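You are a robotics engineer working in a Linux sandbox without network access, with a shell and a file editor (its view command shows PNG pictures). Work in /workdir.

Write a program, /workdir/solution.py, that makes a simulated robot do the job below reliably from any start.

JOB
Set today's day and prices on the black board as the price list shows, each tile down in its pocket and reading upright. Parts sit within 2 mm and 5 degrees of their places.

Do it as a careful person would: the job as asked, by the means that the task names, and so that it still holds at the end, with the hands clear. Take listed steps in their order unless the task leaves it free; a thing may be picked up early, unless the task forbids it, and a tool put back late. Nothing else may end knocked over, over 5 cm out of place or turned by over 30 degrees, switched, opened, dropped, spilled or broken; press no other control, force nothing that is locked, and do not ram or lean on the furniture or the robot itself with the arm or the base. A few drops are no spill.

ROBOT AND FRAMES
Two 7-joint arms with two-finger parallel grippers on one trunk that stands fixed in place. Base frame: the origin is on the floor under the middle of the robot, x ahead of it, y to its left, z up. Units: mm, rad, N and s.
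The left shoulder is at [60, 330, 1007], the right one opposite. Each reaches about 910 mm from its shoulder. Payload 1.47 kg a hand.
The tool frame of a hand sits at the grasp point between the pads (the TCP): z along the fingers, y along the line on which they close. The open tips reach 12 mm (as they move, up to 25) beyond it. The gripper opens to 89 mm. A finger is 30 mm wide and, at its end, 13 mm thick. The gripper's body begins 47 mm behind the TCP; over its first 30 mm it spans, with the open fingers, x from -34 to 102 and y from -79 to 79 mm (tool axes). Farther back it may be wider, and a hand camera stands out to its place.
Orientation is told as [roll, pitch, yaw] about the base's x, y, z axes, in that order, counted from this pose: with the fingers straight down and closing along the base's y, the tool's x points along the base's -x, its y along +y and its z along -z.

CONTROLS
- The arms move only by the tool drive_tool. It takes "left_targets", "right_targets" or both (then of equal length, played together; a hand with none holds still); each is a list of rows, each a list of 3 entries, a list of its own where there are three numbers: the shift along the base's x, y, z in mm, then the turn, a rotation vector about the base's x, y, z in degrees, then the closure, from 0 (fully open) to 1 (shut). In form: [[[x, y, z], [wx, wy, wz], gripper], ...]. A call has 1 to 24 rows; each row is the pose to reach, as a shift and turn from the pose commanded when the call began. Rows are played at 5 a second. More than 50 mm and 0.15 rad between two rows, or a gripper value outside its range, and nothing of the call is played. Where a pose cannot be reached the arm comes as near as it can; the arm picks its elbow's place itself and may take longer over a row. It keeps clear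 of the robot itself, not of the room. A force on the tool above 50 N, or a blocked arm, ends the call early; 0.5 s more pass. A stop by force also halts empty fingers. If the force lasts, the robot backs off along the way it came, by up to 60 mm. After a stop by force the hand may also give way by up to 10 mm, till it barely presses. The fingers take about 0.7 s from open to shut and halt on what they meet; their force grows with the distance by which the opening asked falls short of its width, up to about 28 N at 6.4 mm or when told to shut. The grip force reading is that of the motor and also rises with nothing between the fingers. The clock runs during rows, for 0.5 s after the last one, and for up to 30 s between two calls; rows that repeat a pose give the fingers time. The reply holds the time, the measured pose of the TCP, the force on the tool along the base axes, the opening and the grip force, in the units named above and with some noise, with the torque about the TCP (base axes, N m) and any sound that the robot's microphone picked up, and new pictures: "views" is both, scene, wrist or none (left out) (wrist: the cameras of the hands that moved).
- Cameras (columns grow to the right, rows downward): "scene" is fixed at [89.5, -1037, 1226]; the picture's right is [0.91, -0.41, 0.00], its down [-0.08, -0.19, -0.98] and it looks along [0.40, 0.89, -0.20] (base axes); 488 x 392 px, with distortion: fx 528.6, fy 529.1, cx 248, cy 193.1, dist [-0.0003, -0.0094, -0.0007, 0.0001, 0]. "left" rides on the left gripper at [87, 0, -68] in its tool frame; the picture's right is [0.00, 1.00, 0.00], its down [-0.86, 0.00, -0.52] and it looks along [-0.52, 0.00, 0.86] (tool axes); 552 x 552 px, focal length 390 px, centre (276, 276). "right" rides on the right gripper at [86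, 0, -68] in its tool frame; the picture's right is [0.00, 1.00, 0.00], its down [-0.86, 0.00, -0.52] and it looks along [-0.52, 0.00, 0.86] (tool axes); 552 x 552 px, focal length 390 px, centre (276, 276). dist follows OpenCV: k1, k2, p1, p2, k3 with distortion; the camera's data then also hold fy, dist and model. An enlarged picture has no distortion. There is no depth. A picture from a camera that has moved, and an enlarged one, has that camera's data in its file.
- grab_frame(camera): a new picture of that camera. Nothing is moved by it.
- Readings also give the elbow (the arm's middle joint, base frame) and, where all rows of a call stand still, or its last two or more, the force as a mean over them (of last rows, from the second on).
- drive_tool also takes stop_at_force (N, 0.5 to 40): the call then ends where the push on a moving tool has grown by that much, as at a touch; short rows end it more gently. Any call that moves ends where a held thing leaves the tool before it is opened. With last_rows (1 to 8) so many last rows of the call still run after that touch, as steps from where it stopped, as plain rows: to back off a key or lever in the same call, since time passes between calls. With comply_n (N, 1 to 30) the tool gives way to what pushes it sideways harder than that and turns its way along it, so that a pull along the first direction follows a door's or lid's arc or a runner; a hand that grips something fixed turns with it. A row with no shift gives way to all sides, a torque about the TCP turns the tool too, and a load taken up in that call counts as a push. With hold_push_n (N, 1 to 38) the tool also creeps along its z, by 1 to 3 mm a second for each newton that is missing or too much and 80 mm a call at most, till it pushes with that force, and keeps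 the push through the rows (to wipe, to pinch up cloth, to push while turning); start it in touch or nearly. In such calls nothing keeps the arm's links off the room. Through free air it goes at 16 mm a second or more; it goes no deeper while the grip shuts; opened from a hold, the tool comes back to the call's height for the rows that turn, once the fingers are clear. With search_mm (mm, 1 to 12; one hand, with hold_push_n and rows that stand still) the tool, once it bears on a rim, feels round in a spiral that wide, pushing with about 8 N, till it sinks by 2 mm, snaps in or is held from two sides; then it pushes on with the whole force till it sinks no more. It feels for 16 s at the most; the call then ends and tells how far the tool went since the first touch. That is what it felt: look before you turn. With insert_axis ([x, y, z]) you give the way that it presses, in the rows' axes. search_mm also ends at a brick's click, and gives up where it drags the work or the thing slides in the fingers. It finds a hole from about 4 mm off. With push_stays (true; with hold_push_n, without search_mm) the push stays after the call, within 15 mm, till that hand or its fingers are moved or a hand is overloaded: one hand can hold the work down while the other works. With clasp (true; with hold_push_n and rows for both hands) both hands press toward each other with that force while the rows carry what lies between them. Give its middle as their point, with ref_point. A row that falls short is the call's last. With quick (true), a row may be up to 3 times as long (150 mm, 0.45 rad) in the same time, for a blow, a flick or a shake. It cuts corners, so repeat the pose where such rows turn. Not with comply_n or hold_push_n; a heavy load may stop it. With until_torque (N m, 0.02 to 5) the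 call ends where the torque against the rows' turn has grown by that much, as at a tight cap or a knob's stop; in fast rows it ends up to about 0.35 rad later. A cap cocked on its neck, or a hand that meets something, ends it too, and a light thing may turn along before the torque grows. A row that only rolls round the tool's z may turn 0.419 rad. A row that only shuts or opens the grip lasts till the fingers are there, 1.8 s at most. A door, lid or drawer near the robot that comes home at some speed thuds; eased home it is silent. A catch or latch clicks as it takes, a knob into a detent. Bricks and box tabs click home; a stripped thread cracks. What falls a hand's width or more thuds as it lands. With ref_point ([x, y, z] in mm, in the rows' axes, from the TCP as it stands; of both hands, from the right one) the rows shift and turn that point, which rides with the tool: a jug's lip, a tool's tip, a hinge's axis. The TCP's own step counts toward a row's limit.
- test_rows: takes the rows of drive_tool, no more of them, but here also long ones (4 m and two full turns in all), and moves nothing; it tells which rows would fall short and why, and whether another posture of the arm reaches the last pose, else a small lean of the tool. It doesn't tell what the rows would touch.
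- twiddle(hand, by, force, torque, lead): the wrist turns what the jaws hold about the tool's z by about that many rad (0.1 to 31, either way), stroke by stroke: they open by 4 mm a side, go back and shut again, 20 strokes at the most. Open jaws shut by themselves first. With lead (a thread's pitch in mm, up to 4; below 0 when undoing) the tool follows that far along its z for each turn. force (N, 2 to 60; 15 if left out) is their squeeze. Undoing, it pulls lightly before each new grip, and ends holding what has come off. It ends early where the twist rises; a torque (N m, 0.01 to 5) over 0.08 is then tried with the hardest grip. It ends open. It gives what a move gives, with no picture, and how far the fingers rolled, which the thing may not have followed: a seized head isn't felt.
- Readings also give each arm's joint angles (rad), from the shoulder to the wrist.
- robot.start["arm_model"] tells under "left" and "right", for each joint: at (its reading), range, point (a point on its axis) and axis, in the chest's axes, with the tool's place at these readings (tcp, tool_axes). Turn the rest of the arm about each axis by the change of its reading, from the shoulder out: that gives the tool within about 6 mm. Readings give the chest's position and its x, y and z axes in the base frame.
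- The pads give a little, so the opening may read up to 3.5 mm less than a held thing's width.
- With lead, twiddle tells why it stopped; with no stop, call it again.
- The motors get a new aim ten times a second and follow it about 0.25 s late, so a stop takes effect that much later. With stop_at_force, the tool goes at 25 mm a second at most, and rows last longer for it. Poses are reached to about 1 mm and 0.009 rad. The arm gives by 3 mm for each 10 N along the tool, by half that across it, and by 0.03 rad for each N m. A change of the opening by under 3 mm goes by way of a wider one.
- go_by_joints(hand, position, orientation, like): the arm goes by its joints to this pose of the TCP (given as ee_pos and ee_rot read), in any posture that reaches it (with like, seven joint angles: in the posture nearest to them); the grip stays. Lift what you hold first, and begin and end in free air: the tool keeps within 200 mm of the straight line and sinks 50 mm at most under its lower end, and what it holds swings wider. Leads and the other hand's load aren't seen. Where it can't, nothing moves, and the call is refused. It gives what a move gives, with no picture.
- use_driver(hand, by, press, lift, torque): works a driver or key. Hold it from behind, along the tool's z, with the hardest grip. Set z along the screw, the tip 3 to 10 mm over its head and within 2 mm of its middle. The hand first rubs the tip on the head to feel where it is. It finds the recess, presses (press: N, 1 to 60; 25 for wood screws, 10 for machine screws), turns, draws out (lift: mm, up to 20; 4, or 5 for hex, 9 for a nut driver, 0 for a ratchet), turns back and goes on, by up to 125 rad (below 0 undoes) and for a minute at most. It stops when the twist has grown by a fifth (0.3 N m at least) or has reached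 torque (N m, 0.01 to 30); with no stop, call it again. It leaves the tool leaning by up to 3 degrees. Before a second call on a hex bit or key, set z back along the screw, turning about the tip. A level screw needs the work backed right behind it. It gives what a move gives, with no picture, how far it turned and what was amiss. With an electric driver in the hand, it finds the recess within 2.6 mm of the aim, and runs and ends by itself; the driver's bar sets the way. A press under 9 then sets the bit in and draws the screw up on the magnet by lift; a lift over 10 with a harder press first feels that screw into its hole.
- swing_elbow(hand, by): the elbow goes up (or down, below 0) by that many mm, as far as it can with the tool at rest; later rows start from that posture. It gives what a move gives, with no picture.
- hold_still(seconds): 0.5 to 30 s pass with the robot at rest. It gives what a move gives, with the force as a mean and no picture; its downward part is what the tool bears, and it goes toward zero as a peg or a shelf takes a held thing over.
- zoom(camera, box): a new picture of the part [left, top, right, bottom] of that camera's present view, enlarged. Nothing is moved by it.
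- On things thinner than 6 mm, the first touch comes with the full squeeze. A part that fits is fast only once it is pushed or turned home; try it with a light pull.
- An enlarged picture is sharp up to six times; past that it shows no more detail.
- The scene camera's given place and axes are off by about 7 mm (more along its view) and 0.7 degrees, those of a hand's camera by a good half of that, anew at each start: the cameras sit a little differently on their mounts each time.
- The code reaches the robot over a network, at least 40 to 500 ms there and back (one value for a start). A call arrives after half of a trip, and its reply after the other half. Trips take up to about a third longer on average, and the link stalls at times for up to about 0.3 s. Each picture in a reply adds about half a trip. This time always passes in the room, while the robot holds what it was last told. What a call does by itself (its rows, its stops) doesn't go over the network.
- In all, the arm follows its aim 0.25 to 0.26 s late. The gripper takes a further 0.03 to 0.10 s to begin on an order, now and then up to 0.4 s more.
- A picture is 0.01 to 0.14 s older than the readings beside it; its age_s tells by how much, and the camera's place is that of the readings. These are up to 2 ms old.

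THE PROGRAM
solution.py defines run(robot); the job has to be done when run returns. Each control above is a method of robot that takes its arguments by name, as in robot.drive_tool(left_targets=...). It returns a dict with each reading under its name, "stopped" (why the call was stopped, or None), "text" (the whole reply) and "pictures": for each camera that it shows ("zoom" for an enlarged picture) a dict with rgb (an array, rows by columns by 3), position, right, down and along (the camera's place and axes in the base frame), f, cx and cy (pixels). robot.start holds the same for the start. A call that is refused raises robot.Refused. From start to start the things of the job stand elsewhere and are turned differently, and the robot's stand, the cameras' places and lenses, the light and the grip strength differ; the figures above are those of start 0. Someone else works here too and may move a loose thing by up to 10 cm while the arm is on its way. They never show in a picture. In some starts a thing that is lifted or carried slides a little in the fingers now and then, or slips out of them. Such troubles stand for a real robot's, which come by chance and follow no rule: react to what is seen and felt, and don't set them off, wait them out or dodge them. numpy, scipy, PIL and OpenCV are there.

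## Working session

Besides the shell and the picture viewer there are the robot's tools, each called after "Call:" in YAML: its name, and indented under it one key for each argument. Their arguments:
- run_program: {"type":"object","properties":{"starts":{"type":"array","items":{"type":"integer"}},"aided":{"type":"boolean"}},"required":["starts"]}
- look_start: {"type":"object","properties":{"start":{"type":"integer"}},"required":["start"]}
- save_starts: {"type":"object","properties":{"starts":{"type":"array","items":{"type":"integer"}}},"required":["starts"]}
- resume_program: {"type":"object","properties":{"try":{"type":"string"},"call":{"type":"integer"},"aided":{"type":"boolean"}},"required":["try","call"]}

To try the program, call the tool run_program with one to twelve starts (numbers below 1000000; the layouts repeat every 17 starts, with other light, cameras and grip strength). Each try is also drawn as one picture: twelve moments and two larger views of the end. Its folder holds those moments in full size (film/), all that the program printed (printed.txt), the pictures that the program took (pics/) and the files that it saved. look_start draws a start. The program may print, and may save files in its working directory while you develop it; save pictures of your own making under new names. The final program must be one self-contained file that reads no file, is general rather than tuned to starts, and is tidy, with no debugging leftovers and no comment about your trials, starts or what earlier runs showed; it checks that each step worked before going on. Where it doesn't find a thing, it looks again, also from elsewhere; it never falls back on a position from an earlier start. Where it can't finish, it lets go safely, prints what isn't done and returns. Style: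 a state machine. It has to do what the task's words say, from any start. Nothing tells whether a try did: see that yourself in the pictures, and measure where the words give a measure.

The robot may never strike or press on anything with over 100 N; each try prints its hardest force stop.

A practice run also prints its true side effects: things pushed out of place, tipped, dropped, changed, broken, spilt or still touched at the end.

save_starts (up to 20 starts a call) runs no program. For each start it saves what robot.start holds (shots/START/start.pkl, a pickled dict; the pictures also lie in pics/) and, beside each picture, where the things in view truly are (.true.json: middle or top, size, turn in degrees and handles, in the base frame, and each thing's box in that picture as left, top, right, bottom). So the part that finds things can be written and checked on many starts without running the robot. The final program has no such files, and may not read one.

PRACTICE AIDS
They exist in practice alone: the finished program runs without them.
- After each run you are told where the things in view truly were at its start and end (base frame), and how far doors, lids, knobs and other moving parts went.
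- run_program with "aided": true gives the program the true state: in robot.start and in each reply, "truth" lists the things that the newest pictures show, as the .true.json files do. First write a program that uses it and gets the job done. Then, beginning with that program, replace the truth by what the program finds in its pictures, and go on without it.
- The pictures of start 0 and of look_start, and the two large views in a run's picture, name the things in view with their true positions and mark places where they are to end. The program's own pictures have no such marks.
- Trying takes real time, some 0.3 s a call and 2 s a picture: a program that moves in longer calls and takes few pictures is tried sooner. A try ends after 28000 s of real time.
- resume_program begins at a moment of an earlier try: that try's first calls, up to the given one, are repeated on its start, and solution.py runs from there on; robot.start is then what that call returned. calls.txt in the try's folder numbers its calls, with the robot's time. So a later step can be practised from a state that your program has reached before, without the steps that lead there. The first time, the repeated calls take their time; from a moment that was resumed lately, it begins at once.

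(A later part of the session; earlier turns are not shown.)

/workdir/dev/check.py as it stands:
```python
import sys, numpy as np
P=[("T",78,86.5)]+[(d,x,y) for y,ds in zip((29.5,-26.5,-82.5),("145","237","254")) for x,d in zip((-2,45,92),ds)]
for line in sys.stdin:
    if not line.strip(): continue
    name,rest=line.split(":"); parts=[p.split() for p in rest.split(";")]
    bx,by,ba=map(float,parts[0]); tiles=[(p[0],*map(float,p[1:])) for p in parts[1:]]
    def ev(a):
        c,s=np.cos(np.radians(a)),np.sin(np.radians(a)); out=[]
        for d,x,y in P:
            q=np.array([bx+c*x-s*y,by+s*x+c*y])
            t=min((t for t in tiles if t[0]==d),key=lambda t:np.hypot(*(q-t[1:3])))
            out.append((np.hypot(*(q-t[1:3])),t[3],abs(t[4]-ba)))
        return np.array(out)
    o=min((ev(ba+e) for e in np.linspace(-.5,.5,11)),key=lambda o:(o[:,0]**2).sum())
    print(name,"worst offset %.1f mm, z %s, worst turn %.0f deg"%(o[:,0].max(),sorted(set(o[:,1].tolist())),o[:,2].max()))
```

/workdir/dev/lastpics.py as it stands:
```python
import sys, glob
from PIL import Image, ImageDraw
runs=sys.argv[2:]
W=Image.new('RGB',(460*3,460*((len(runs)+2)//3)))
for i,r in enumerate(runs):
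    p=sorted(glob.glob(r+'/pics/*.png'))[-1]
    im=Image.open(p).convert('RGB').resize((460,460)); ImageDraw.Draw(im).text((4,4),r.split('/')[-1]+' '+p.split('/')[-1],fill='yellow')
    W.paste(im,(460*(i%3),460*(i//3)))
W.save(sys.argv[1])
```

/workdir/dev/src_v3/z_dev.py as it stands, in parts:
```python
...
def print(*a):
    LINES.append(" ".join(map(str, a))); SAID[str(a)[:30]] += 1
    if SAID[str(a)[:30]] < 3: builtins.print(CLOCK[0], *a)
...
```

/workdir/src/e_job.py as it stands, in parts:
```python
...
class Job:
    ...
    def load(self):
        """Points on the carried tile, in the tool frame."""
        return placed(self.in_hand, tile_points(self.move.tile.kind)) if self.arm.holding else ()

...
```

View /workdir/dev/last019.png

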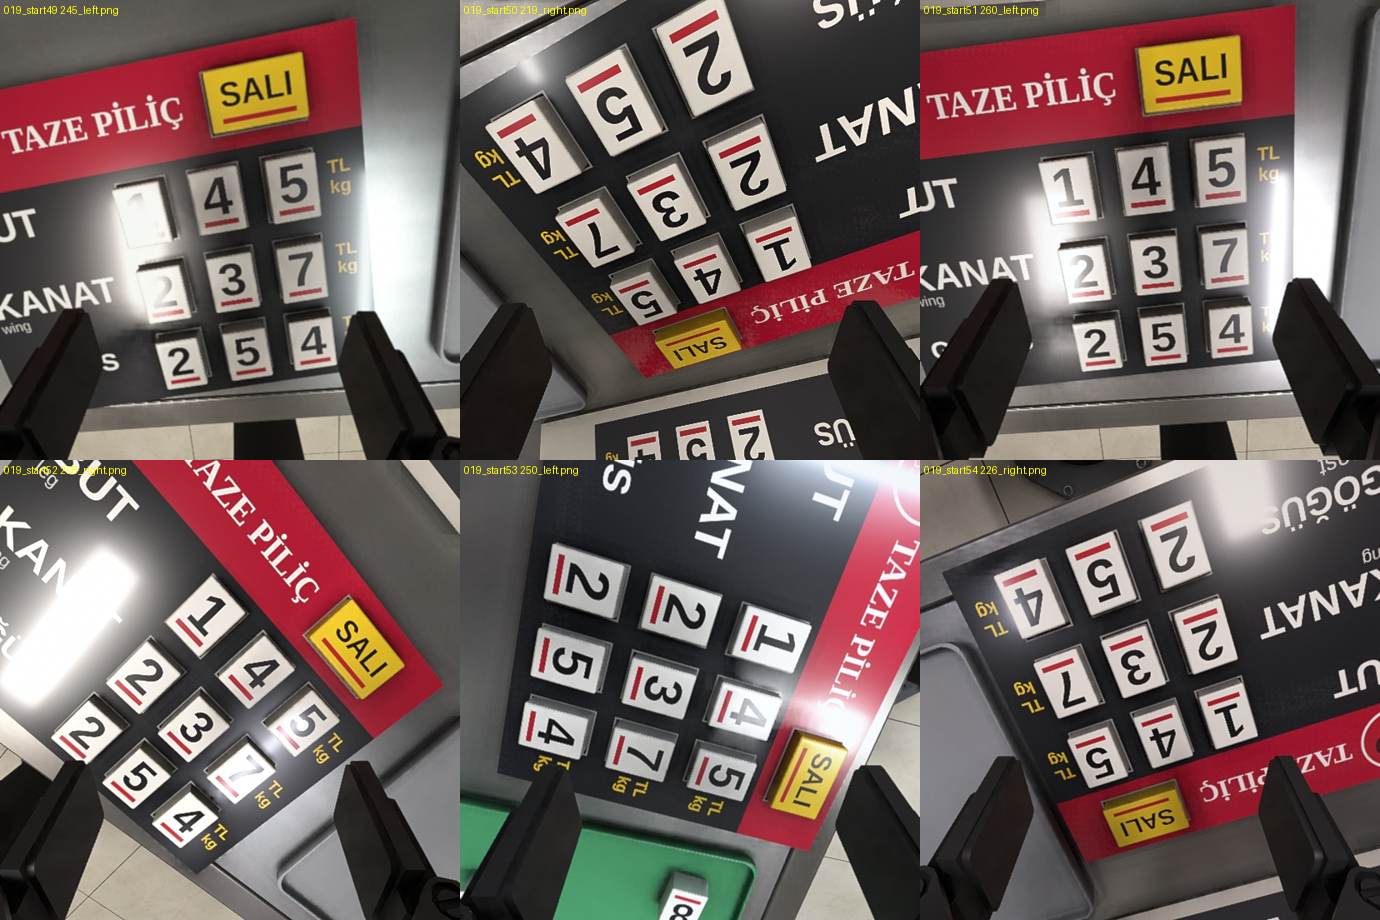

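```bash
cd /workdir; cat dev/hist.py; cat dev/lg.py | head -40; ls -la runs/01[3-8]_*/log.pkl | awk '{print $5,$9}' | head -40; cat src/z_dev.py
```

```text
"""history of the true tile places: prints each change"""
import sys,glob,pickle
import numpy as np
d=glob.glob(f'/workdir/runs/{sys.argv[1]}*')[0]; log=pickle.load(open(d+'/log.pkl','rb')); seen=[]
lo,hi=(int(a) for a in sys.argv[2:4]) if sys.argv[2:] else (0,9999)
for i,(n,kw,r) in enumerate(log):
    if n!='grab_frame': continue
    for t in r.get('truth',[]):
        if 'tile' not in t['name']: continue
        c=np.array(t['centre'])
        if not any(s[0]==t['name'] and np.linalg.norm(s[1]-c)<2.5 and abs(s[2]-t['tilt'])<4 for s in seen):
            seen.append((t['name'],c,t['tilt']))
            if lo<=i<=hi and i>45: print(i,t['name'][7:-5] if 'number' in t['name'] else t['name'],c.astype(int).tolist(),'yaw',t['yaw'],'tilt',t['tilt'],t['foot_top_z'])
"""offline access to a logged run"""
import sys,json,glob,pickle,time
import numpy as np, cv2
for f in ('a_model','b_vision','c_arm','d_room','e_job'): exec(compile(open(f'/workdir/src/{f}.py').read(),f,'exec'))
from vis import save
np.set_printoptions(suppress=True,linewidth=200,precision=2)
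def desc(m): return f"({m[0,3]:.1f} {m[1,3]:.1f} {m[2,3]:.1f} y{yaw_of(m):.1f} t{tilt_of(m):.1f})"
def dbg(*a): pass
def dbg_tiles(*a): pass
def loadlog(run):
    if not run.startswith('/'): run=glob.glob(f'/workdir/runs/{run}*')[0]
    log=pickle.load(open(run+'/log.pkl','rb'))
    for _,_,r in log:
        for p in r.get('pictures',{}).values(): p['rgb']=cv2.imdecode(p['rgb'],cv2.IMREAD_UNCHANGED)
    return log
class Fake:
    class Refused(Exception): pass
    def __init__(s,log): s.start=log[0][2]
class L:
    def __init__(s,run,mounts=None):
        s.log=loadlog(run); s.arms={n:Arm(Fake(s.log),n) for n in('left','right')}
        if mounts is not None:
            for a,m in zip(s.arms.values(),mounts): a.mount=np.array(m,float)
    def view(s,i):
        n,kw,r=s.log[i]; hand=kw['camera']; arm=s.arms[hand]
        for j in range(i,-1,-1):
            if hand+'_ee_pos' in s.log[j][2]: arm.read(s.log[j][2]); break
        p=list(r['pictures'].values())[0]
        v=View(p,arm); v.rgb=p['rgb']; return v
    def pics(s): return [i for i,(n,kw,r) in enumerate(s.log) if n in('grab_frame','zoom')]
class S(L):
    """a run with the job's captured states"""
    def __init__(s,run):
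        s.dir=run if run.startswith('/') else glob.glob(f'/workdir/runs/{run}*')[0]
        s.states=pickle.load(open(s.dir+'/states.pkl','rb')); last=s.states[max(s.states)]
        super().__init__(s.dir,last['mounts']); s.name=s.dir.split('/')[-1]
        z=max(i for i in s.states if s.log[i][0]=='zoom'); v=s.view(z); sheet=last['sheet']; s.wanted=[]
        for x,y,k in POCKETS:
            f=Face(v,sheet@frame((LIST_SCALE*x,LIST_SCALE*y,0)),k)
            s.wanted.append(next((w for w in s.wanted if w.likeness(f)>0.96),f))
22726899 runs/013_start14/log.pkl
24422876 runs/013_start17/log.pkl
24436559 runs/013_start18/log.pkl
24959762 runs/013_start19/log.pkl
25331280 runs/013_start2/log.pkl
22282173 runs/013_start20/log.pkl
27510481 runs/014_start21/log.pkl
25476567 runs/014_start23/log.pkl
24501659 runs/014_start24/log.pkl
24312876 runs/014_start25/log.pkl
28038760 runs/014_start26/log.pkl
26338642 runs/014_start27/log.pkl
24140070 runs/014_start28/log.pkl
40363378 runs/014_start29/log.pkl
23098936 runs/014_start30/log.pkl
26101878 runs/014_start31/log.pkl
26005570 runs/014_start32/log.pkl
26822693 runs/016_start39/log.pkl
29208657 runs/016_start40/log.pkl
37710294 runs/017_start41/log.pkl
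38814560 runs/017_start42/log.pkl
37872252 runs/017_start43/log.pkl
40130075 runs/017_start45/log.pkl
28082143 runs/018_start46/log.pkl
27801764 runs/018_start47/log.pkl
25604974 runs/018_start48/log.pkl


def desc(m):
    return f"({m[0,3]:.1f} {m[1,3]:.1f} {m[2,3]:.1f} y{yaw_of(m):.1f} t{tilt_of(m):.1f})"
def dbg(job, text):
    import time
    LINES.append(f"[{CLOCK[0]} t{CLOCK[1]:.0f} cpu{time.process_time():.0f}] {text}")
def dbg_tiles(job):
    for t in job.room.tiles:
        dbg(job, f"   tile {job.room.wanted.index(t.face) if t.face else None} {'TUMBLED ' + str(t.kind.size) if t.tumbled else ''} {desc(t.frame)} misfit {t.misfit:.3f} grain {t.grain:.2f}")
    for t in job.room.trays:
        dbg(job, f"   tray {desc(t)}")
DROPS = 0
SHOVE = ()
TUMBLE = True
CLOCK = [0, 0.0]
LINES = []
SAID = Counter()
import builtins
def print(*a):
    LINES.append(" ".join(map(str, a))); SAID[str(a)[:30]] += 1
    if SAID[str(a)[:30]] < 3: builtins.print(CLOCK[0], *a)
class Tap:
    def __init__(s, robot):
        s.r, s.start, s.Refused, s.log = robot, robot.start, robot.Refused, [("start", {}, robot.start)]
        s.drops = DROPS * ("truth" in robot.start); s.rng = np.random.default_rng(int(abs(robot.start["pictures"]["left"]["rgb"].astype(float).sum())))
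    def __getattr__(s, name):
        def call(**kw):
            import sys
            frames, f = [], sys._getframe()
            while f: frames.append(f); f = f.f_back
            stack = [f.f_code.co_name for f in frames]
            key = next((k for k in kw if k.endswith("_targets")), None)
            if name == "drive_tool" and "travel" in stack and "carry" in stack and s.drops and len(kw[key]) > 6 and s.rng.random() < 0.4 and not next(f for f in frames if f.f_code.co_name == "carry").f_locals["move"].tile.tumbled:
                s.drops -= 1
                rows = kw[key]; k = int(s.rng.integers(max(1, len(rows) // 4), len(rows)))
                rows = rows[:k] if TUMBLE else [r if i < k else [r[0], r[1], 0.3] for i, r in enumerate(rows)][:k + 3]
                rep = s.r.drive_tool(**{key: rows}); s.log.append((name, {key: rows}, rep)); CLOCK[0] += 1
                LINES.append(f"      TEST DROP at row {k} of {len(kw[key])}")
                kw = {key: [[[0, 0, 15], [0, 0, 0], 0.3]] + [[[0, 0, 15], [0, 0, 0], 1.0]] * 5}
                if TUMBLE:
                    r, p, y = np.degrees(rep[key[:-7] + "ee_rot"]); axis = frame((0, 0, 0), y, p, r)[:3, 1]
                    turn, up = s.rng.uniform(50, 75) - p, s.rng.uniform(5, 35); n = 10
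                    go = [[[0, 0, up * i / n], (axis * turn * i / n).tolist(), 1.0] for i in range(1, n + 1)]
                    kw = {key: go + [[*go[-1][:2], 0.2]] * 4 + [[[0, 0, up], g[1], 1.0] for g in go[::-1]]}
                rep = s.r.drive_tool(**kw); rep["stopped"] = "test drop"
            else:
                rep = getattr(s.r, name)(**kw)
            CLOCK[0] += 1; CLOCK[1] = rep.get("time", CLOCK[1])
            s.log.append((name, kw, rep))
            odd = [l for l in rep["text"].split("\n") if any(w in l for w in ("stopped", "short", "sound", "thud", "click", "heard")) and "changed by as much" not in l and "sank and bears" not in l]
            if odd: LINES.append(f"      ! {CLOCK[0]} {name} {odd}")
            return rep
        return call
_approach = Job.approach
def approach(self):
    if self.visits[State.APPROACH] in SHOVE and "truth" in self.robot.start:
        room, arm, rng = self.room, self.arm, self.robot.rng
        poses = [Pose(*room.seat(p)[:2, 3], room.board[2, 3] + 24.3 - 4, yaw_of(room.board) + a) for p in room.open_pockets() if p for a in (90, 270)]
        pose = min(poses, key=arm.effort)
        arm.set_opening(0); self.travel(pose.raised(50)); arm.lower(pose, 10, 8)
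        sign = 1 if self.visits[State.APPROACH] == SHOVE[0] else -1
        d = sign * rng.uniform(15, 45), rng.uniform(-12, 12), rng.uniform(-14, 14)
        arm.play([pose._replace(x=pose.x + d[0] * k / 10, y=pose.y + d[1] * k / 10, heading=pose.heading + d[2] * k / 10) for k in range(1, 11)])
        arm.rise(60); LINES.append(f"TEST SHOVE {np.round(d)}")
    return _approach(self)
Job.approach = approach
_run = run
def run(robot):
    import pickle
    np.set_printoptions(suppress=True, precision=2, linewidth=200)
    tap = Tap(robot)
    try:
        _run(tap)
    finally:
        for _, _, rep in tap.log:
            for p in rep.get("pictures", {}).values():
                p["rgb"] = cv2.imencode(".png", np.asarray(p["rgb"]))[1]
        open("dbg.txt", "w").write("\n".join(LINES) + "\n")
        pickle.dump(tap.log, open("log.pkl", "wb"))
```

```bash
cd /workdir; cat > dev/final_off.py <<'EOF'
import glob,pickle,numpy as np
P=np.array([(78,86.5)]+[(x,y) for y in (29.5,-26.5,-82.5) for x in (-2,45,92)])
allo=[]
for d in sorted(glob.glob('/workdir/runs/01[3-8]_*/log.pkl')):
    log=pickle.load(open(d,'rb'))
    best=None
    for n,kw,r in log[::-1][:25]:
        T=r.get('truth',[])
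        b=[t for t in T if 'board' in t['name']]
        ts=[t for t in T if 'tile' in t['name'] and abs(t['centre'][2]-861)<1]
        if b and len(ts)==10: best=(b[0],ts); break
    if not best: print(d,'none'); continue
    b,ts=best
    if not allo: print(b,ts[0])
    a=np.radians(b['yaw']); R=np.array([[np.cos(a),np.sin(a)],[-np.sin(a),np.cos(a)]])
    o=[]
    for t in ts:
        q=R@(np.array(t['centre'][:2])-b['centre'][:2]); k=np.linalg.norm(P-q,axis=1).argmin(); o.append([*(q-P[k]),t['yaw']-b['yaw']])
    o=np.array(o); allo.append(o); print(d.split('/')[-2],'max %.2f'%np.hypot(*o[:,:2].T).max(),'yaw %.1f'%abs(o[:,2]).max())
A=np.vstack(allo); print(A.mean(0),A.std(0),abs(A).max(0))
EOF
python3 dev/final_off.py
```

```text
{'name': 'black price board', 'centre': [594.0, 39.0, 849.0], 'size': [280.0, 235.0, 19.0], 'yaw': -90.0, 'tilt': 0, 'foot_top_z': [840.0, 859.0]} {'name': 'tuesday tile', 'centre': [682.0, -38.0, 861.0], 'size': [56.0, 34.0, 18.0], 'yaw': -90.0, 'tilt': 0, 'foot_top_z': [852.0, 870.0]}
013_start14 max 1.80 yaw 1.0
013_start17 max 1.12 yaw 1.0
013_start18 max 1.43 yaw 0.0
013_start19 max 1.12 yaw 0.0
013_start2 max 1.78 yaw 1.0
013_start20 max 1.50 yaw 1.0
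014_start21 max 2.09 yaw 1.0
014_start23 max 1.87 yaw 1.0
014_start24 max 1.04 yaw 1.0
014_start25 max 1.80 yaw 1.0
014_start26 max 1.78 yaw 0.0
014_start27 max 1.04 yaw 0.0
014_start28 max 1.46 yaw 0.0
014_start29 max 1.80 yaw 1.0
014_start30 max 1.12 yaw 1.0
014_start31 max 2.69 yaw 1.0
014_start32 max 2.60 yaw 1.0
016_start39 max 1.78 yaw 1.0
016_start40 max 1.66 yaw 1.0
017_start41 max 1.52 yaw 0.0
017_start42 max 1.50 yaw 0.0
017_start43 max 2.10 yaw 1.0
017_start45 max 1.55 yaw 0.0
018_start46 max 1.20 yaw 0.0
018_start47 max 1.12 yaw 0.0
018_start48 max 1.94 yaw 0.0
[-0.06855066  0.52076968  0.03461538] [0.65929999 0.73136349 0.4051992 ] [1.91374772 2.5        1.        ]
```

```bash
cd /workdir; cat > dev/final_off2.py <<'EOF'
import glob,pickle,numpy as np
from scipy.optimize import least_squares
P=np.array([(78,87)]+[(x,y) for y in (30,-26,-82) for x in (-2,45,92)],float)
res=[];worst=[]
for d in sorted(glob.glob('/workdir/runs/01[3-8]_*/log.pkl')):
    log=pickle.load(open(d,'rb'))
    for n,kw,r in log[::-1][:25]:
        T=r.get('truth',[]); b=[t for t in T if 'board' in t['name']]
        ts=[t for t in T if 'tile' in t['name'] and abs(t['centre'][2]-861)<1]
        if b and len(ts)==10: break
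    b=b[0]; C=np.array([t['centre'][:2] for t in ts])
    def off(v):
        a=np.radians(b['yaw']+v[2]); R=np.array([[np.cos(a),np.sin(a)],[-np.sin(a),np.cos(a)]])
        q=(C-b['centre'][:2]-v[:2])@R.T; k=np.linalg.norm(q[:,None]-P,axis=2).argmin(1); return (q-P[k]).ravel()
    f=least_squares(off,np.zeros(3),bounds=(-.5,.5)); o=f.fun.reshape(-1,2); res.append(o); worst.append(np.hypot(*o.T).max())
A=np.vstack(res); print('mean',A.mean(0).round(2),'sd',A.std(0).round(2),'(rounding alone 0.29) worst',np.round(max(worst),2), len(A))
EOF
python3 dev/final_off2.py
```

```text
mean [0.01 0.  ] sd [0.48 0.49] (rounding alone 0.29) worst 1.59 260
```

Call:
run_program:
  starts: [55,56,57,58,59,60]

```text
start 55: the program ran to its end; ended at 528 s after 227 calls; force stops 0; side effects: none; picture: runs/020_start55/film.png
truly, at the start (base frame, mm): black price board middle [669.0, 63.0, 849.0], turned 96.0 degrees; tuesday tile middle [673.0, 555.0, 849.0], turned -62.0 degrees; number one tile middle [678.0, 417.0, 853.0], turned -90.0 degrees; number four tile middle [915.0, -328.0, 849.0], turned -104.0 degrees; number five tile middle [645.0, -178.0, 853.0], turned 68.0 degrees; number two tile middle [856.0, 412.0, 849.0], turned -39.0 degrees; number three tile middle [533.0, -182.0, 849.0], turned -76.0 degrees; number seven tile middle [701.0, 295.0, 853.0], turned 78.0 degrees; number two tile middle [777.0, -267.0, 853.0], turned -120.0 degrees; number five tile middle [544.0, 394.0, 849.0], turned 2.0 degrees; number four tile middle [668.0, -348.0, 853.0], turned 88.0 degrees; number eight tile middle [615.0, 301.0, 853.0], turned -6.0 degrees; friday tile middle [620.0, -247.0, 853.0], turned -79.0 degrees
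truly, at the end (base frame, mm): black price board middle [669.0, 63.0, 849.0], turned 96.0 degrees; tuesday tile middle [574.0, 131.0, 861.0], turned 97.0 degrees; number one tile middle [639.0, 57.0, 861.0], turned 96.0 degrees; number four tile middle [740.0, 163.0, 861.0], turned 96.0 degrees; number five tile middle [746.0, 117.0, 861.0], turned 96.0 degrees; number two tile middle [750.0, 70.0, 861.0], turned 96.0 degrees; number three tile middle [689.0, 111.0, 861.0], turned 96.0 degrees; number seven tile middle [685.0, 158.0, 861.0], turned 96.0 degrees; number two tile middle [694.0, 64.0, 861.0], turned 96.0 degrees; number five tile middle [629.0, 151.0, 861.0], turned 96.0 degrees; number four tile middle [633.0, 104.0, 861.0], turned 96.0 degrees; green parts tray middle [692.0, 375.0, 846.0], turned -90.0 degrees; friday tile middle [620.0, -247.0, 853.0], turned -79.0 degrees; number six tile middle [690.0, -291.0, 853.0], turned -80.0 degrees; grey parts tray middle [692.0, -245.0, 846.0], turned -90.0 degrees
The day and all prices are set.

start 56: the program ran to its end; ended at 682 s after 247 calls; force stops 0; side effects: none; picture: runs/020_start56/film.png
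truly, at the start (base frame, mm): black price board middle [635.0, -33.0, 849.0], turned -93.0 degrees; tuesday tile middle [643.0, 320.0, 853.0], turned -84.0 degrees; number one tile middle [570.0, 273.0, 853.0], turned -102.0 degrees; number four tile middle [717.0, -387.0, 853.0], turned -70.0 degrees; number five tile middle [610.0, -521.0, 849.0], turned -75.0 degrees; number two tile middle [794.0, 239.0, 849.0], turned 170.0 degrees; number three tile middle [487.0, -239.0, 849.0], turned -39.0 degrees; number seven tile middle [476.0, 287.0, 849.0], turned -12.0 degrees; number two tile middle [827.0, -372.0, 849.0], turned -121.0 degrees; number five tile middle [645.0, 246.0, 853.0], turned 6.0 degrees; number four tile middle [631.0, -267.0, 853.0], turned 58.0 degrees; number eight tile middle [565.0, 201.0, 853.0], turned -6.0 degrees; friday tile middle [570.0, -347.0, 853.0], turned -79.0 degrees; grey parts tray middle [642.0, -345.0, 846.0], turned -90.0 degrees; number six tile middle [640.0, -391.0, 853.0], turned -80.0 degrees; green parts tray middle [642.0, 275.0, 846.0], turned -90.0 degrees
truly, at the end (base frame, mm): black price board middle [635.0, -33.0, 849.0], turned -93.0 degrees; tuesday tile middle [719.0, -115.0, 861.0], turned -93.0 degrees; number one tile middle [665.0, -33.0, 861.0], turned -93.0 degrees; number four tile middle [662.0, -80.0, 861.0], turned -92.0 degrees; number five tile middle [660.0, -127.0, 861.0], turned -93.0 degrees; number two tile middle [609.0, -30.0, 861.0], turned -93.0 degrees; number three tile middle [607.0, -76.0, 861.0], turned -92.0 degrees; number seven tile middle [604.0, -124.0, 861.0], turned -93.0 degrees; number two tile middle [553.0, -27.0, 861.0], turned -92.0 degrees; number five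 tile middle [551.0, -75.0, 861.0], turned -93.0 degrees; number four tile middle [548.0, -121.0, 861.0], turned -92.0 degrees; friday tile middle [569.0, -350.0, 853.0], turned -78.0 degrees; grey parts tray middle [641.0, -347.0, 846.0], turned -89.0 degrees; green parts tray middle [642.0, 275.0, 846.0], turned -90.0 degrees; number eight tile middle [565.0, 201.0, 853.0], turned -6.0 degrees
CARRY: the tile slipped out of the fingers
The fingers closed to 0.0 mm, not on the tile's sides.
The day and all prices are set.

start 57: the program ran to its end; ended at 596 s after 250 calls; force stops 0; side effects: none; picture: runs/020_start57/film.png
truly, at the start (base frame, mm): black price board middle [587.0, 133.0, 849.0], turned -95.0 degrees; tuesday tile middle [704.0, 470.0, 853.0], turned 133.0 degrees; number one tile middle [483.0, 428.0, 849.0], turned -31.0 degrees; number four tile middle [703.0, -287.0, 853.0], turned -2.0 degrees; number five tile middle [578.0, -107.0, 853.0], turned -40.0 degrees; number two tile middle [804.0, 385.0, 849.0], turned 176.0 degrees; number three tile middle [700.0, -177.0, 853.0], turned -160.0 degrees; number seven tile middle [546.0, 410.0, 853.0], turned 121.0 degrees; number two tile middle [917.0, -208.0, 849.0], turned 78.0 degrees; number five tile middle [567.0, 497.0, 853.0], turned -82.0 degrees; number four tile middle [690.0, -115.0, 853.0], turned 47.0 degrees; friday tile middle [570.0, -197.0, 853.0], turned -79.0 degrees; number eight tile middle [565.0, 351.0, 853.0], turned -6.0 degrees; number six tile middle [640.0, -241.0, 853.0], turned -80.0 degrees; grey parts tray middle [642.0, -195.0, 846.0], turned -90.0 degrees
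truly, at the end (base frame, mm): black price board middle [587.0, 133.0, 849.0], turned -95.0 degrees; tuesday tile middle [666.0, 47.0, 861.0], turned -95.0 degrees; number one tile middle [617.0, 132.0, 861.0], turned -96.0 degrees; number four tile middle [497.0, 49.0, 861.0], turned -95.0 degrees; number five tile middle [607.0, 38.0, 861.0], turned -95.0 degrees; number two tile middle [560.0, 137.0, 861.0], turned -95.0 degrees; number three tile middle [556.0, 90.0, 861.0], turned -95.0 degrees; number seven tile middle [552.0, 43.0, 861.0], turned -95.0 degrees; number two tile middle [505.0, 142.0, 861.0], turned -95.0 degrees; number five tile middle [501.0, 97.0, 861.0], turned -95.0 degrees; number four tile middle [612.0, 85.0, 861.0], turned -96.0 degrees; number eight tile middle [565.0, 351.0, 853.0], turned -6.0 degrees; green parts tray middle [642.0, 425.0, 846.0], turned -90.0 degrees; number zero tile middle [717.0, 383.0, 853.0], turned -75.0 degrees; friday tile middle [570.0, -197.0, 853.0], turned -79.0 degrees; number six tile middle [640.0, -241.0, 853.0], turned -80.0 degrees
The fingers closed to 0.0 mm, not on the tile's sides.
The day and all prices are set.

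start 58: the program ran to its end; ended at 525 s after 191 calls; force stops 0; side effects: none; picture: runs/020_start58/film.png
truly, at the start (base frame, mm): black price board middle [642.0, 2.0, 849.0], turned -89.0 degrees; tuesday tile middle [648.0, 415.0, 853.0], turned -153.0 degrees; number one tile middle [606.0, 346.0, 853.0], turned 79.0 degrees; number four tile middle [747.0, -202.0, 853.0], turned -84.0 degrees; number five tile middle [547.0, -223.0, 853.0], turned -152.0 degrees; number two tile middle [807.0, 426.0, 849.0], turned 61.0 degrees; number three tile middle [542.0, -399.0, 853.0], turned -94.0 degrees; number seven tile middle [483.0, 415.0, 849.0], turned 44.0 degrees; number two tile middle [740.0, -356.0, 853.0], turned 42.0 degrees; number five tile middle [481.0, 201.0, 849.0], turned -14.0 degrees; number four tile middle [631.0, -202.0, 853.0], turned 3.0 degrees; friday tile middle [570.0, -297.0, 853.0], turned -79.0 degrees; number eight tile middle [565.0, 251.0, 853.0], turned -6.0 degrees; number six tile middle [640.0, -341.0, 853.0], turned -80.0 degrees; grey parts tray middle [642.0, -295.0, 846.0], turned -90.0 degrees
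truly, at the end (base frame, mm): black price board middle [642.0, 2.0, 849.0], turned -89.0 degrees; tuesday tile middle [730.0, -75.0, 861.0], turned -89.0 degrees; number one tile middle [671.0, 5.0, 861.0], turned -89.0 degrees; number four tile middle [673.0, -43.0, 861.0], turned -89.0 degrees; number five tile middle [561.0, -44.0, 861.0], turned -90.0 degrees; number two tile middle [559.0, 3.0, 861.0], turned -89.0 degrees; number three tile middle [617.0, -43.0, 861.0], turned -89.0 degrees; number seven tile middle [618.0, -90.0, 861.0], turned -89.0 degrees; number two tile middle [617.0, 4.0, 861.0], turned -89.0 degrees; number five tile middle [674.0, -90.0, 861.0], turned -89.0 degrees; number four tile middle [562.0, -90.0, 861.0], turned -89.0 degrees; friday tile middle [570.0, -297.0, 853.0], turned -79.0 degrees; number six tile middle [640.0, -341.0, 853.0], turned -80.0 degrees; number eight tile middle [565.0, 251.0, 853.0], turned -6.0 degrees; green parts tray middle [642.0, 325.0, 846.0], turned -90.0 degrees; grey parts tray middle [642.0, -295.0, 846.0], turned -90.0 degrees
The day and all prices are set.

start 59: the program ran to its end; ended at 536 s after 216 calls; force stops 0; side effects: none; picture: runs/020_start59/film.png
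truly, at the start (base frame, mm): black price board middle [622.0, 45.0, 849.0], turned -90.0 degrees; tuesday tile middle [651.0, 460.0, 853.0], turned -174.0 degrees; number one tile middle [570.0, 373.0, 853.0], turned -102.0 degrees; number four tile middle [704.0, -275.0, 853.0], turned -115.0 degrees; number five tile middle [639.0, -218.0, 853.0], turned 137.0 degrees; number two tile middle [811.0, 452.0, 849.0], turned -76.0 degrees; number three tile middle [578.0, -420.0, 849.0], turned 23.0 degrees; number seven tile middle [670.0, 271.0, 853.0], turned 85.0 degrees; number two tile middle [816.0, -356.0, 849.0], turned -77.0 degrees; number five tile middle [480.0, 249.0, 849.0], turned -100.0 degrees; number four tile middle [673.0, -441.0, 849.0], turned -71.0 degrees; friday tile middle [570.0, -247.0, 853.0], turned -79.0 degrees; number eight tile middle [565.0, 301.0, 853.0], turned -6.0 degrees; number six tile middle [640.0, -291.0, 853.0], turned -80.0 degrees; grey parts tray middle [642.0, -245.0, 846.0], turned -90.0 degrees
truly, at the end (base frame, mm): black price board middle [622.0, 45.0, 849.0], turned -90.0 degrees; tuesday tile middle [708.0, -33.0, 861.0], turned -90.0 degrees; number one tile middle [652.0, 47.0, 861.0], turned -90.0 degrees; number four tile middle [540.0, -47.0, 861.0], turned -90.0 degrees; number five tile middle [540.0, 1.0, 861.0], turned -90.0 degrees; number two tile middle [596.0, 48.0, 861.0], turned -90.0 degrees; number three tile middle [596.0, 0.0, 861.0], turned -90.0 degrees; number seven tile middle [596.0, -46.0, 861.0], turned -90.0 degrees; number two tile middle [540.0, 48.0, 861.0], turned -90.0 degrees; number five tile middle [652.0, -46.0, 861.0], turned -90.0 degrees; number four tile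 middle [652.0, 1.0, 861.0], turned -90.0 degrees; number eight tile middle [565.0, 301.0, 853.0], turned -6.0 degrees; green parts tray middle [642.0, 375.0, 846.0], turned -90.0 degrees; number zero tile middle [717.0, 333.0, 853.0], turned -75.0 degrees; grey parts tray middle [642.0, -245.0, 846.0], turned -90.0 degrees
The day and all prices are set.

start 60: the program ran to its end; ended at 514 s after 196 calls; force stops 0; side effects: none; picture: runs/020_start60/film.png
truly, at the start (base frame, mm): black price board middle [616.0, 229.0, 849.0], turned -89.0 degrees; tuesday tile middle [557.0, 524.0, 853.0], turned -133.0 degrees; number one tile middle [480.0, 597.0, 849.0], turned -98.0 degrees; number four tile middle [714.0, -180.0, 853.0], turned 28.0 degrees; number five tile middle [605.0, -27.0, 853.0], turned -105.0 degrees; number two tile middle [710.0, 577.0, 853.0], turned 136.0 degrees; number three tile middle [511.0, -286.0, 849.0], turned -24.0 degrees; number seven tile middle [546.0, 716.0, 849.0], turned 99.0 degrees; number two tile middle [898.0, -132.0, 849.0], turned 15.0 degrees; number five tile middle [629.0, 534.0, 853.0], turned 2.0 degrees; number four tile middle [651.0, -86.0, 853.0], turned -169.0 degrees; friday tile middle [570.0, -97.0, 853.0], turned -79.0 degrees; number six tile middle [640.0, -141.0, 853.0], turned -80.0 degrees; grey parts tray middle [642.0, -95.0, 846.0], turned -90.0 degrees; number eight tile middle [565.0, 451.0, 853.0], turned -6.0 degrees
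truly, at the end (base frame, mm): black price board middle [616.0, 229.0, 849.0], turned -89.0 degrees; tuesday tile middle [704.0, 153.0, 861.0], turned -89.0 degrees; number one tile middle [646.0, 232.0, 861.0], turned -89.0 degrees; number four tile middle [536.0, 135.0, 861.0], turned -89.0 degrees; number five tile middle [535.0, 183.0, 861.0], turned -89.0 degrees; number two tile middle [591.0, 231.0, 861.0], turned -89.0 degrees; number three tile middle [592.0, 183.0, 861.0], turned -89.0 degrees; number seven tile middle [591.0, 136.0, 861.0], turned -89.0 degrees; number two tile middle [534.0, 230.0, 861.0], turned -89.0 degrees; number five tile middle [648.0, 136.0, 861.0], turned -89.0 degrees; number four tile middle [647.0, 184.0, 861.0], turned -89.0 degrees; number eight tile middle [565.0, 451.0, 853.0], turned -6.0 degrees; green parts tray middle [642.0, 525.0, 846.0], turned -90.0 degrees; number zero tile middle [717.0, 483.0, 853.0], turned -75.0 degrees
The day and all prices are set.
```

```bash
cd /workdir; sed -i 's/78,86.5/78,87/; s/(29.5,-26.5,-82.5)/(30,-26,-82)/' dev/check.py; cat > dev/ends.txt <<'EOF'
49: 676 81 -85; T 770 11 861 -85; 1 705 86 861 -85; 4 711 38 861 -85; 5 715 -9 861 -84; 2 650 81 861 -85; 3 655 33 861 -85; 7 658 -13 861 -85; 2 595 76 861 -85; 5 599 28 861 -85; 4 604 -19 861 -85
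50: 611 35 -86; T 704 -36 861 -86; 1 641 39 861 -86; 4 644 -8 861 -86; 5 532 -16 861 -86; 2 585 35 861 -86; 3 589 -13 861 -85; 7 592 -60 861 -86; 2 529 31 861 -86; 5 649 -55 861 -86; 4 537 -64 861 -86
51: 646 113 -87; T 736 39 861 -87; 1 675 117 861 -87; 4 569 16 861 -87; 5 680 23 861 -87; 2 619 114 861 -87; 3 622 66 861 -88; 7 624 20 861 -87; 2 564 111 861 -87; 5 565 64 861 -87; 4 678 69 861 -87
52: 661 -32 -94; T 741 -116 861 -94; 1 692 -32 861 -94; 4 573 -118 861 -94; 5 575 -71 861 -94; 2 579 -25 861 -95; 3 631 -76 861 -94; 7 628 -122 861 -95; 2 636 -28 861 -94; 5 684 -127 861 -94; 4 688 -80 861 -95
53: 597 28 88; T 513 109 861 87; 1 567 26 861 87; 4 683 116 861 87; 5 570 120 861 87; 2 622 24 861 88; 3 624 72 861 88; 7 626 119 861 87; 2 679 22 861 88; 5 681 69 861 87; 4 568 73 861 88
54: 591 36 -90; T 679 -41 861 -90; 1 621 38 861 -90; 4 621 -8 861 -90; 5 510 -9 861 -90; 2 566 39 861 -90; 3 566 -9 861 -90; 7 565 -55 861 -90; 2 510 38 861 -89; 5 621 -56 861 -90; 4 509 -55 861 -90
55: 669 63 96; T 574 131 861 97; 1 639 57 861 96; 4 740 163 861 96; 5 746 117 861 96; 2 750 70 861 96; 3 689 111 861 96; 7 685 158 861 96; 2 694 64 861 96; 5 629 151 861 96; 4 633 104 861 96
56: 635 -33 -93; T 719 -115 861 -93; 1 665 -33 861 -93; 4 662 -80 861 -92; 5 660 -127 861 -93; 2 609 -30 861 -93; 3 607 -76 861 -92; 7 604 -124 861 -93; 2 553 -27 861 -92; 5 551 -75 861 -93; 4 548 -121 861 -92
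57: 587 133 -95; T 666 47 861 -95; 1 617 132 861 -96; 4 497 49 861 -95; 5 607 38 861 -95; 2 560 137 861 -95; 3 556 90 861 -95; 7 552 43 861 -95; 2 505 142 861 -95; 5 501 97 861 -95; 4 612 85 861 -96
58: 642 2 -89; T 730 -75 861 -89; 1 671 5 861 -89; 4 673 -43 861 -89; 5 561 -44 861 -90; 2 559 3 861 -89; 3 617 -43 861 -89; 7 618 -90 861 -89; 2 617 4 861 -89; 5 674 -90 861 -89; 4 562 -90 861 -89
59: 622 45 -90; T 708 -33 861 -90; 1 652 47 861 -90; 4 540 -47 861 -90; 5 540 1 861 -90; 2 596 48 861 -90; 3 596 0 861 -90; 7 596 -46 861 -90; 2 540 48 861 -90; 5 652 -46 861 -90; 4 652 1 861 -90
60: 616 229 -89; T 704 153 861 -89; 1 646 232 861 -89; 4 536 135 861 -89; 5 535 183 861 -89; 2 591 231 861 -89; 3 592 183 861 -89; 7 591 136 861 -89; 2 534 230 861 -89; 5 648 136 861 -89; 4 647 184 861 -89
EOF
python3 dev/check.py < dev/ends.txt; python3 dev/lastpics.py dev/last020.png runs/020_start*
```

```text
49 worst offset 1.4 mm, z [861.0], worst turn 1 deg
50 worst offset 1.3 mm, z [861.0], worst turn 1 deg
51 worst offset 1.4 mm, z [861.0], worst turn 1 deg
52 worst offset 1.3 mm, z [861.0], worst turn 1 deg
53 worst offset 1.4 mm, z [861.0], worst turn 1 deg
54 worst offset 1.4 mm, z [861.0], worst turn 1 deg
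55 worst offset 1.2 mm, z [861.0], worst turn 1 deg
56 worst offset 1.1 mm, z [861.0], worst turn 1 deg
57 worst offset 1.4 mm, z [861.0], worst turn 1 deg
58 worst offset 1.4 mm, z [861.0], worst turn 1 deg
59 worst offset 1.1 mm, z [861.0], worst turn 0 deg
60 worst offset 1.6 mm, z [861.0], worst turn 0 deg
```

View /workdir/dev/last020.png

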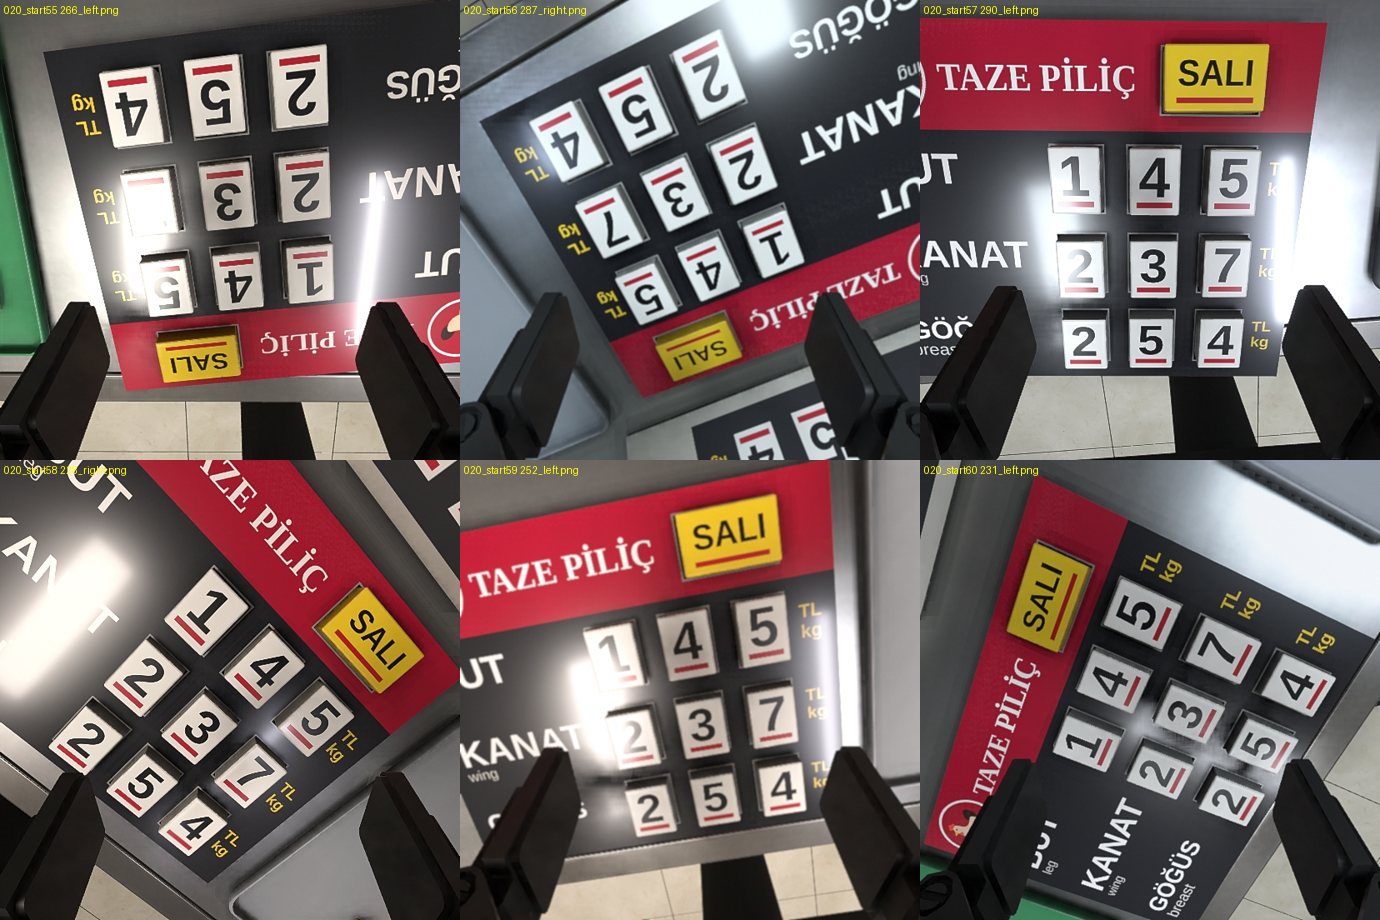

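```bash
cd /workdir; sed 's/78,87/78,86.5/; s/(30,-26,-82)/(29.5,-26.5,-82.5)/' dev/check.py > /tmp/check_old.py; echo "with the earlier pocket reference:"; python3 /tmp/check_old.py < dev/ends.txt | tail -6; for r in 019_start52 019_start54 020_start56 020_start57; do echo $r; awk '{printf "%s", ($4=="drive_tool"?"d":($4=="grab_frame"?"G":substr($4,1,1)))}' runs/$r/calls.txt; echo; ls runs/$r/pics | grep png | sed 's/.png//' | tr '\n' ' '; echo; done; cat runs/019_start52/pics/$(ls runs/019_start52/pics | grep json | tail -1)
```

```text
with the earlier pocket reference:
55 worst offset 1.6 mm, z [861.0], worst turn 1 deg
56 worst offset 1.1 mm, z [861.0], worst turn 1 deg
57 worst offset 1.1 mm, z [861.0], worst turn 1 deg
58 worst offset 1.7 mm, z [861.0], worst turn 1 deg
59 worst offset 1.1 mm, z [861.0], worst turn 0 deg
60 worst offset 1.7 mm, z [861.0], worst turn 0 deg
019_start52
ddddGzgdGdGdGgdGdGdgdGdGdGdGdGddGddGdGdgdGddGgdGtdGdddddGdGdGtddGddddGddddGtddGddddGdddGtdGddddGddddGtdGddddGddddGdgtdGddddGdddGtdGddddGdddGtdGdddddGddddGdgtdGdddddGddddGdtdGddddGdddGdgtdGddddGdddGdtdGddddGdddGdgdGdGdGdd
000_left 000_right 000_scene 008_right 009_zoom 013_right 016_right 018_right 022_right 025_right 031_left 034_left 036_left 039_left 042_left 046_left 050_left 052_left 057_right 061_right 064_right 068_right 075_right 078_right 080_right 085_right 091_right 097_right 102_right 108_right 112_right 116_right 122_right 128_right 131_right 137_right 143_right 149_left 154_left 159_left 162_left 168_left 172_left 175_left 182_left 188_left 193_right 200_right 206_right 210_left 215_left 220_left 225_left 231_left 235_left 239_right 245_right 249_right 253_right 256_right 258_right 
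019_start54
ddGzggdGdGgdGdGdGdgdGdGdGdGdGddGddGdGdgdGddGdGtdGddddGddddGtdGddddGdddGdgtdGddddGdddGtdGddddGddddGtdGddddGdddGdtdGdddddGdGdGtdGddddGdddGtdGddddGdddGtdGddddGdddGtdGddddGdddGtddGddddGdddGdddGdd
000_left 000_right 000_scene 004_right 005_zoom 011_right 013_right 017_right 020_right 022_right 028_left 030_left 033_left 035_left 038_left 042_left 046_left 048_left 053_right 057_right 059_right 063_right 069_right 076_right 080_right 086_right 091_right 097_right 103_right 108_right 112_right 118_right 123_right 127_right 133_right 137_right 142_left 149_left 151_left 153_left 157_left 163_left 167_left 170_left 176_left 180_left 184_left 189_left 194_left 197_left 202_left 207_left 211_left 217_left 221_left 226_right 
020_start56
ddGddGzggdGdGgdGdGdGddGdGdGdGgdGddGddGdGdgdGddGgdGtdGddddGdGdddGtdGddddGdddGtdGddddGdddGtdGddddGddddGdtdGdddddddGdGdGdGdtddGddddGdddGtddGddddGdddGtdGddddGdddGtdGddddGddddGtdGddddGddddGdtdGddddGddddGdgtdGddddddGtddGtdGdddddGdGdddGtdGddddGddddGddGdd
000_left 000_right 000_scene 004_left 008_right 009_zoom 015_right 017_right 021_right 024_right 026_right 030_left 033_left 036_left 038_left 042_left 047_left 052_left 054_left 059_right 063_right 066_right 070_right 076_right 079_right 084_right 087_right 094_right 098_right 102_right 108_right 113_right 116_right 122_right 128_right 132_left 142_right 144_right 146_right 148_right 154_left 160_left 164_left 169_left 174_left 179_left 182_left 187_left 192_left 195_left 201_left 206_left 209_left 215_left 220_left 225_right 230_right 236_right 241_left 249_left 253_left 256_left 263_left 265_left 269_left 272_left 278_left 283_left 287_right 
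020_start57
ddGzdGdGdGdGdGdgdGdGdGdGdGdGgddGdGdgdddGddGdGtdGddddGddddGtdGddddGdddGtdGddddGddddGtddGddddGdddGdgtdGddddGdddGdgtdGdddddGdGdGtdGddddGddddGtdGddddGdddGtdGddddGddddGdgtdGdgtdGdddddGdddGdtddGddddGdddGdgtdGddddGdddGtdGddddGdddGddGdGdGdGtdGddddGdddGdGdGdd
000_left 000_right 000_scene 004_left 005_zoom 007_left 010_left 012_left 015_left 017_left 023_right 025_right 028_right 030_right 033_right 036_right 041_right 043_right 052_left 056_left 058_left 062_left 069_left 075_left 079_left 085_left 090_left 094_left 100_left 106_left 111_left 117_left 121_left 127_right 133_right 138_right 143_right 150_right 153_right 155_right 158_right 164_right 170_right 173_right 179_right 183_right 187_right 192_right 198_right 203_left 209_right 216_right 220_right 226_left 231_left 235_left 241_left 246_left 251_left 254_left 259_left 264_left 267_left 269_left 271_left 273_left 276_left 282_left 286_left 288_left 290_left 
{"position": [704.7, -35.1, 1065.9], "right": [0.6785, -0.7345, 0.0003], "down": [-0.706, -0.6521, 0.2764], "along": [-0.2028, -0.1877, -0.961], "f": 389.8, "cx": 276.0, "cy": 276.0, "age_s": 0.043}
```

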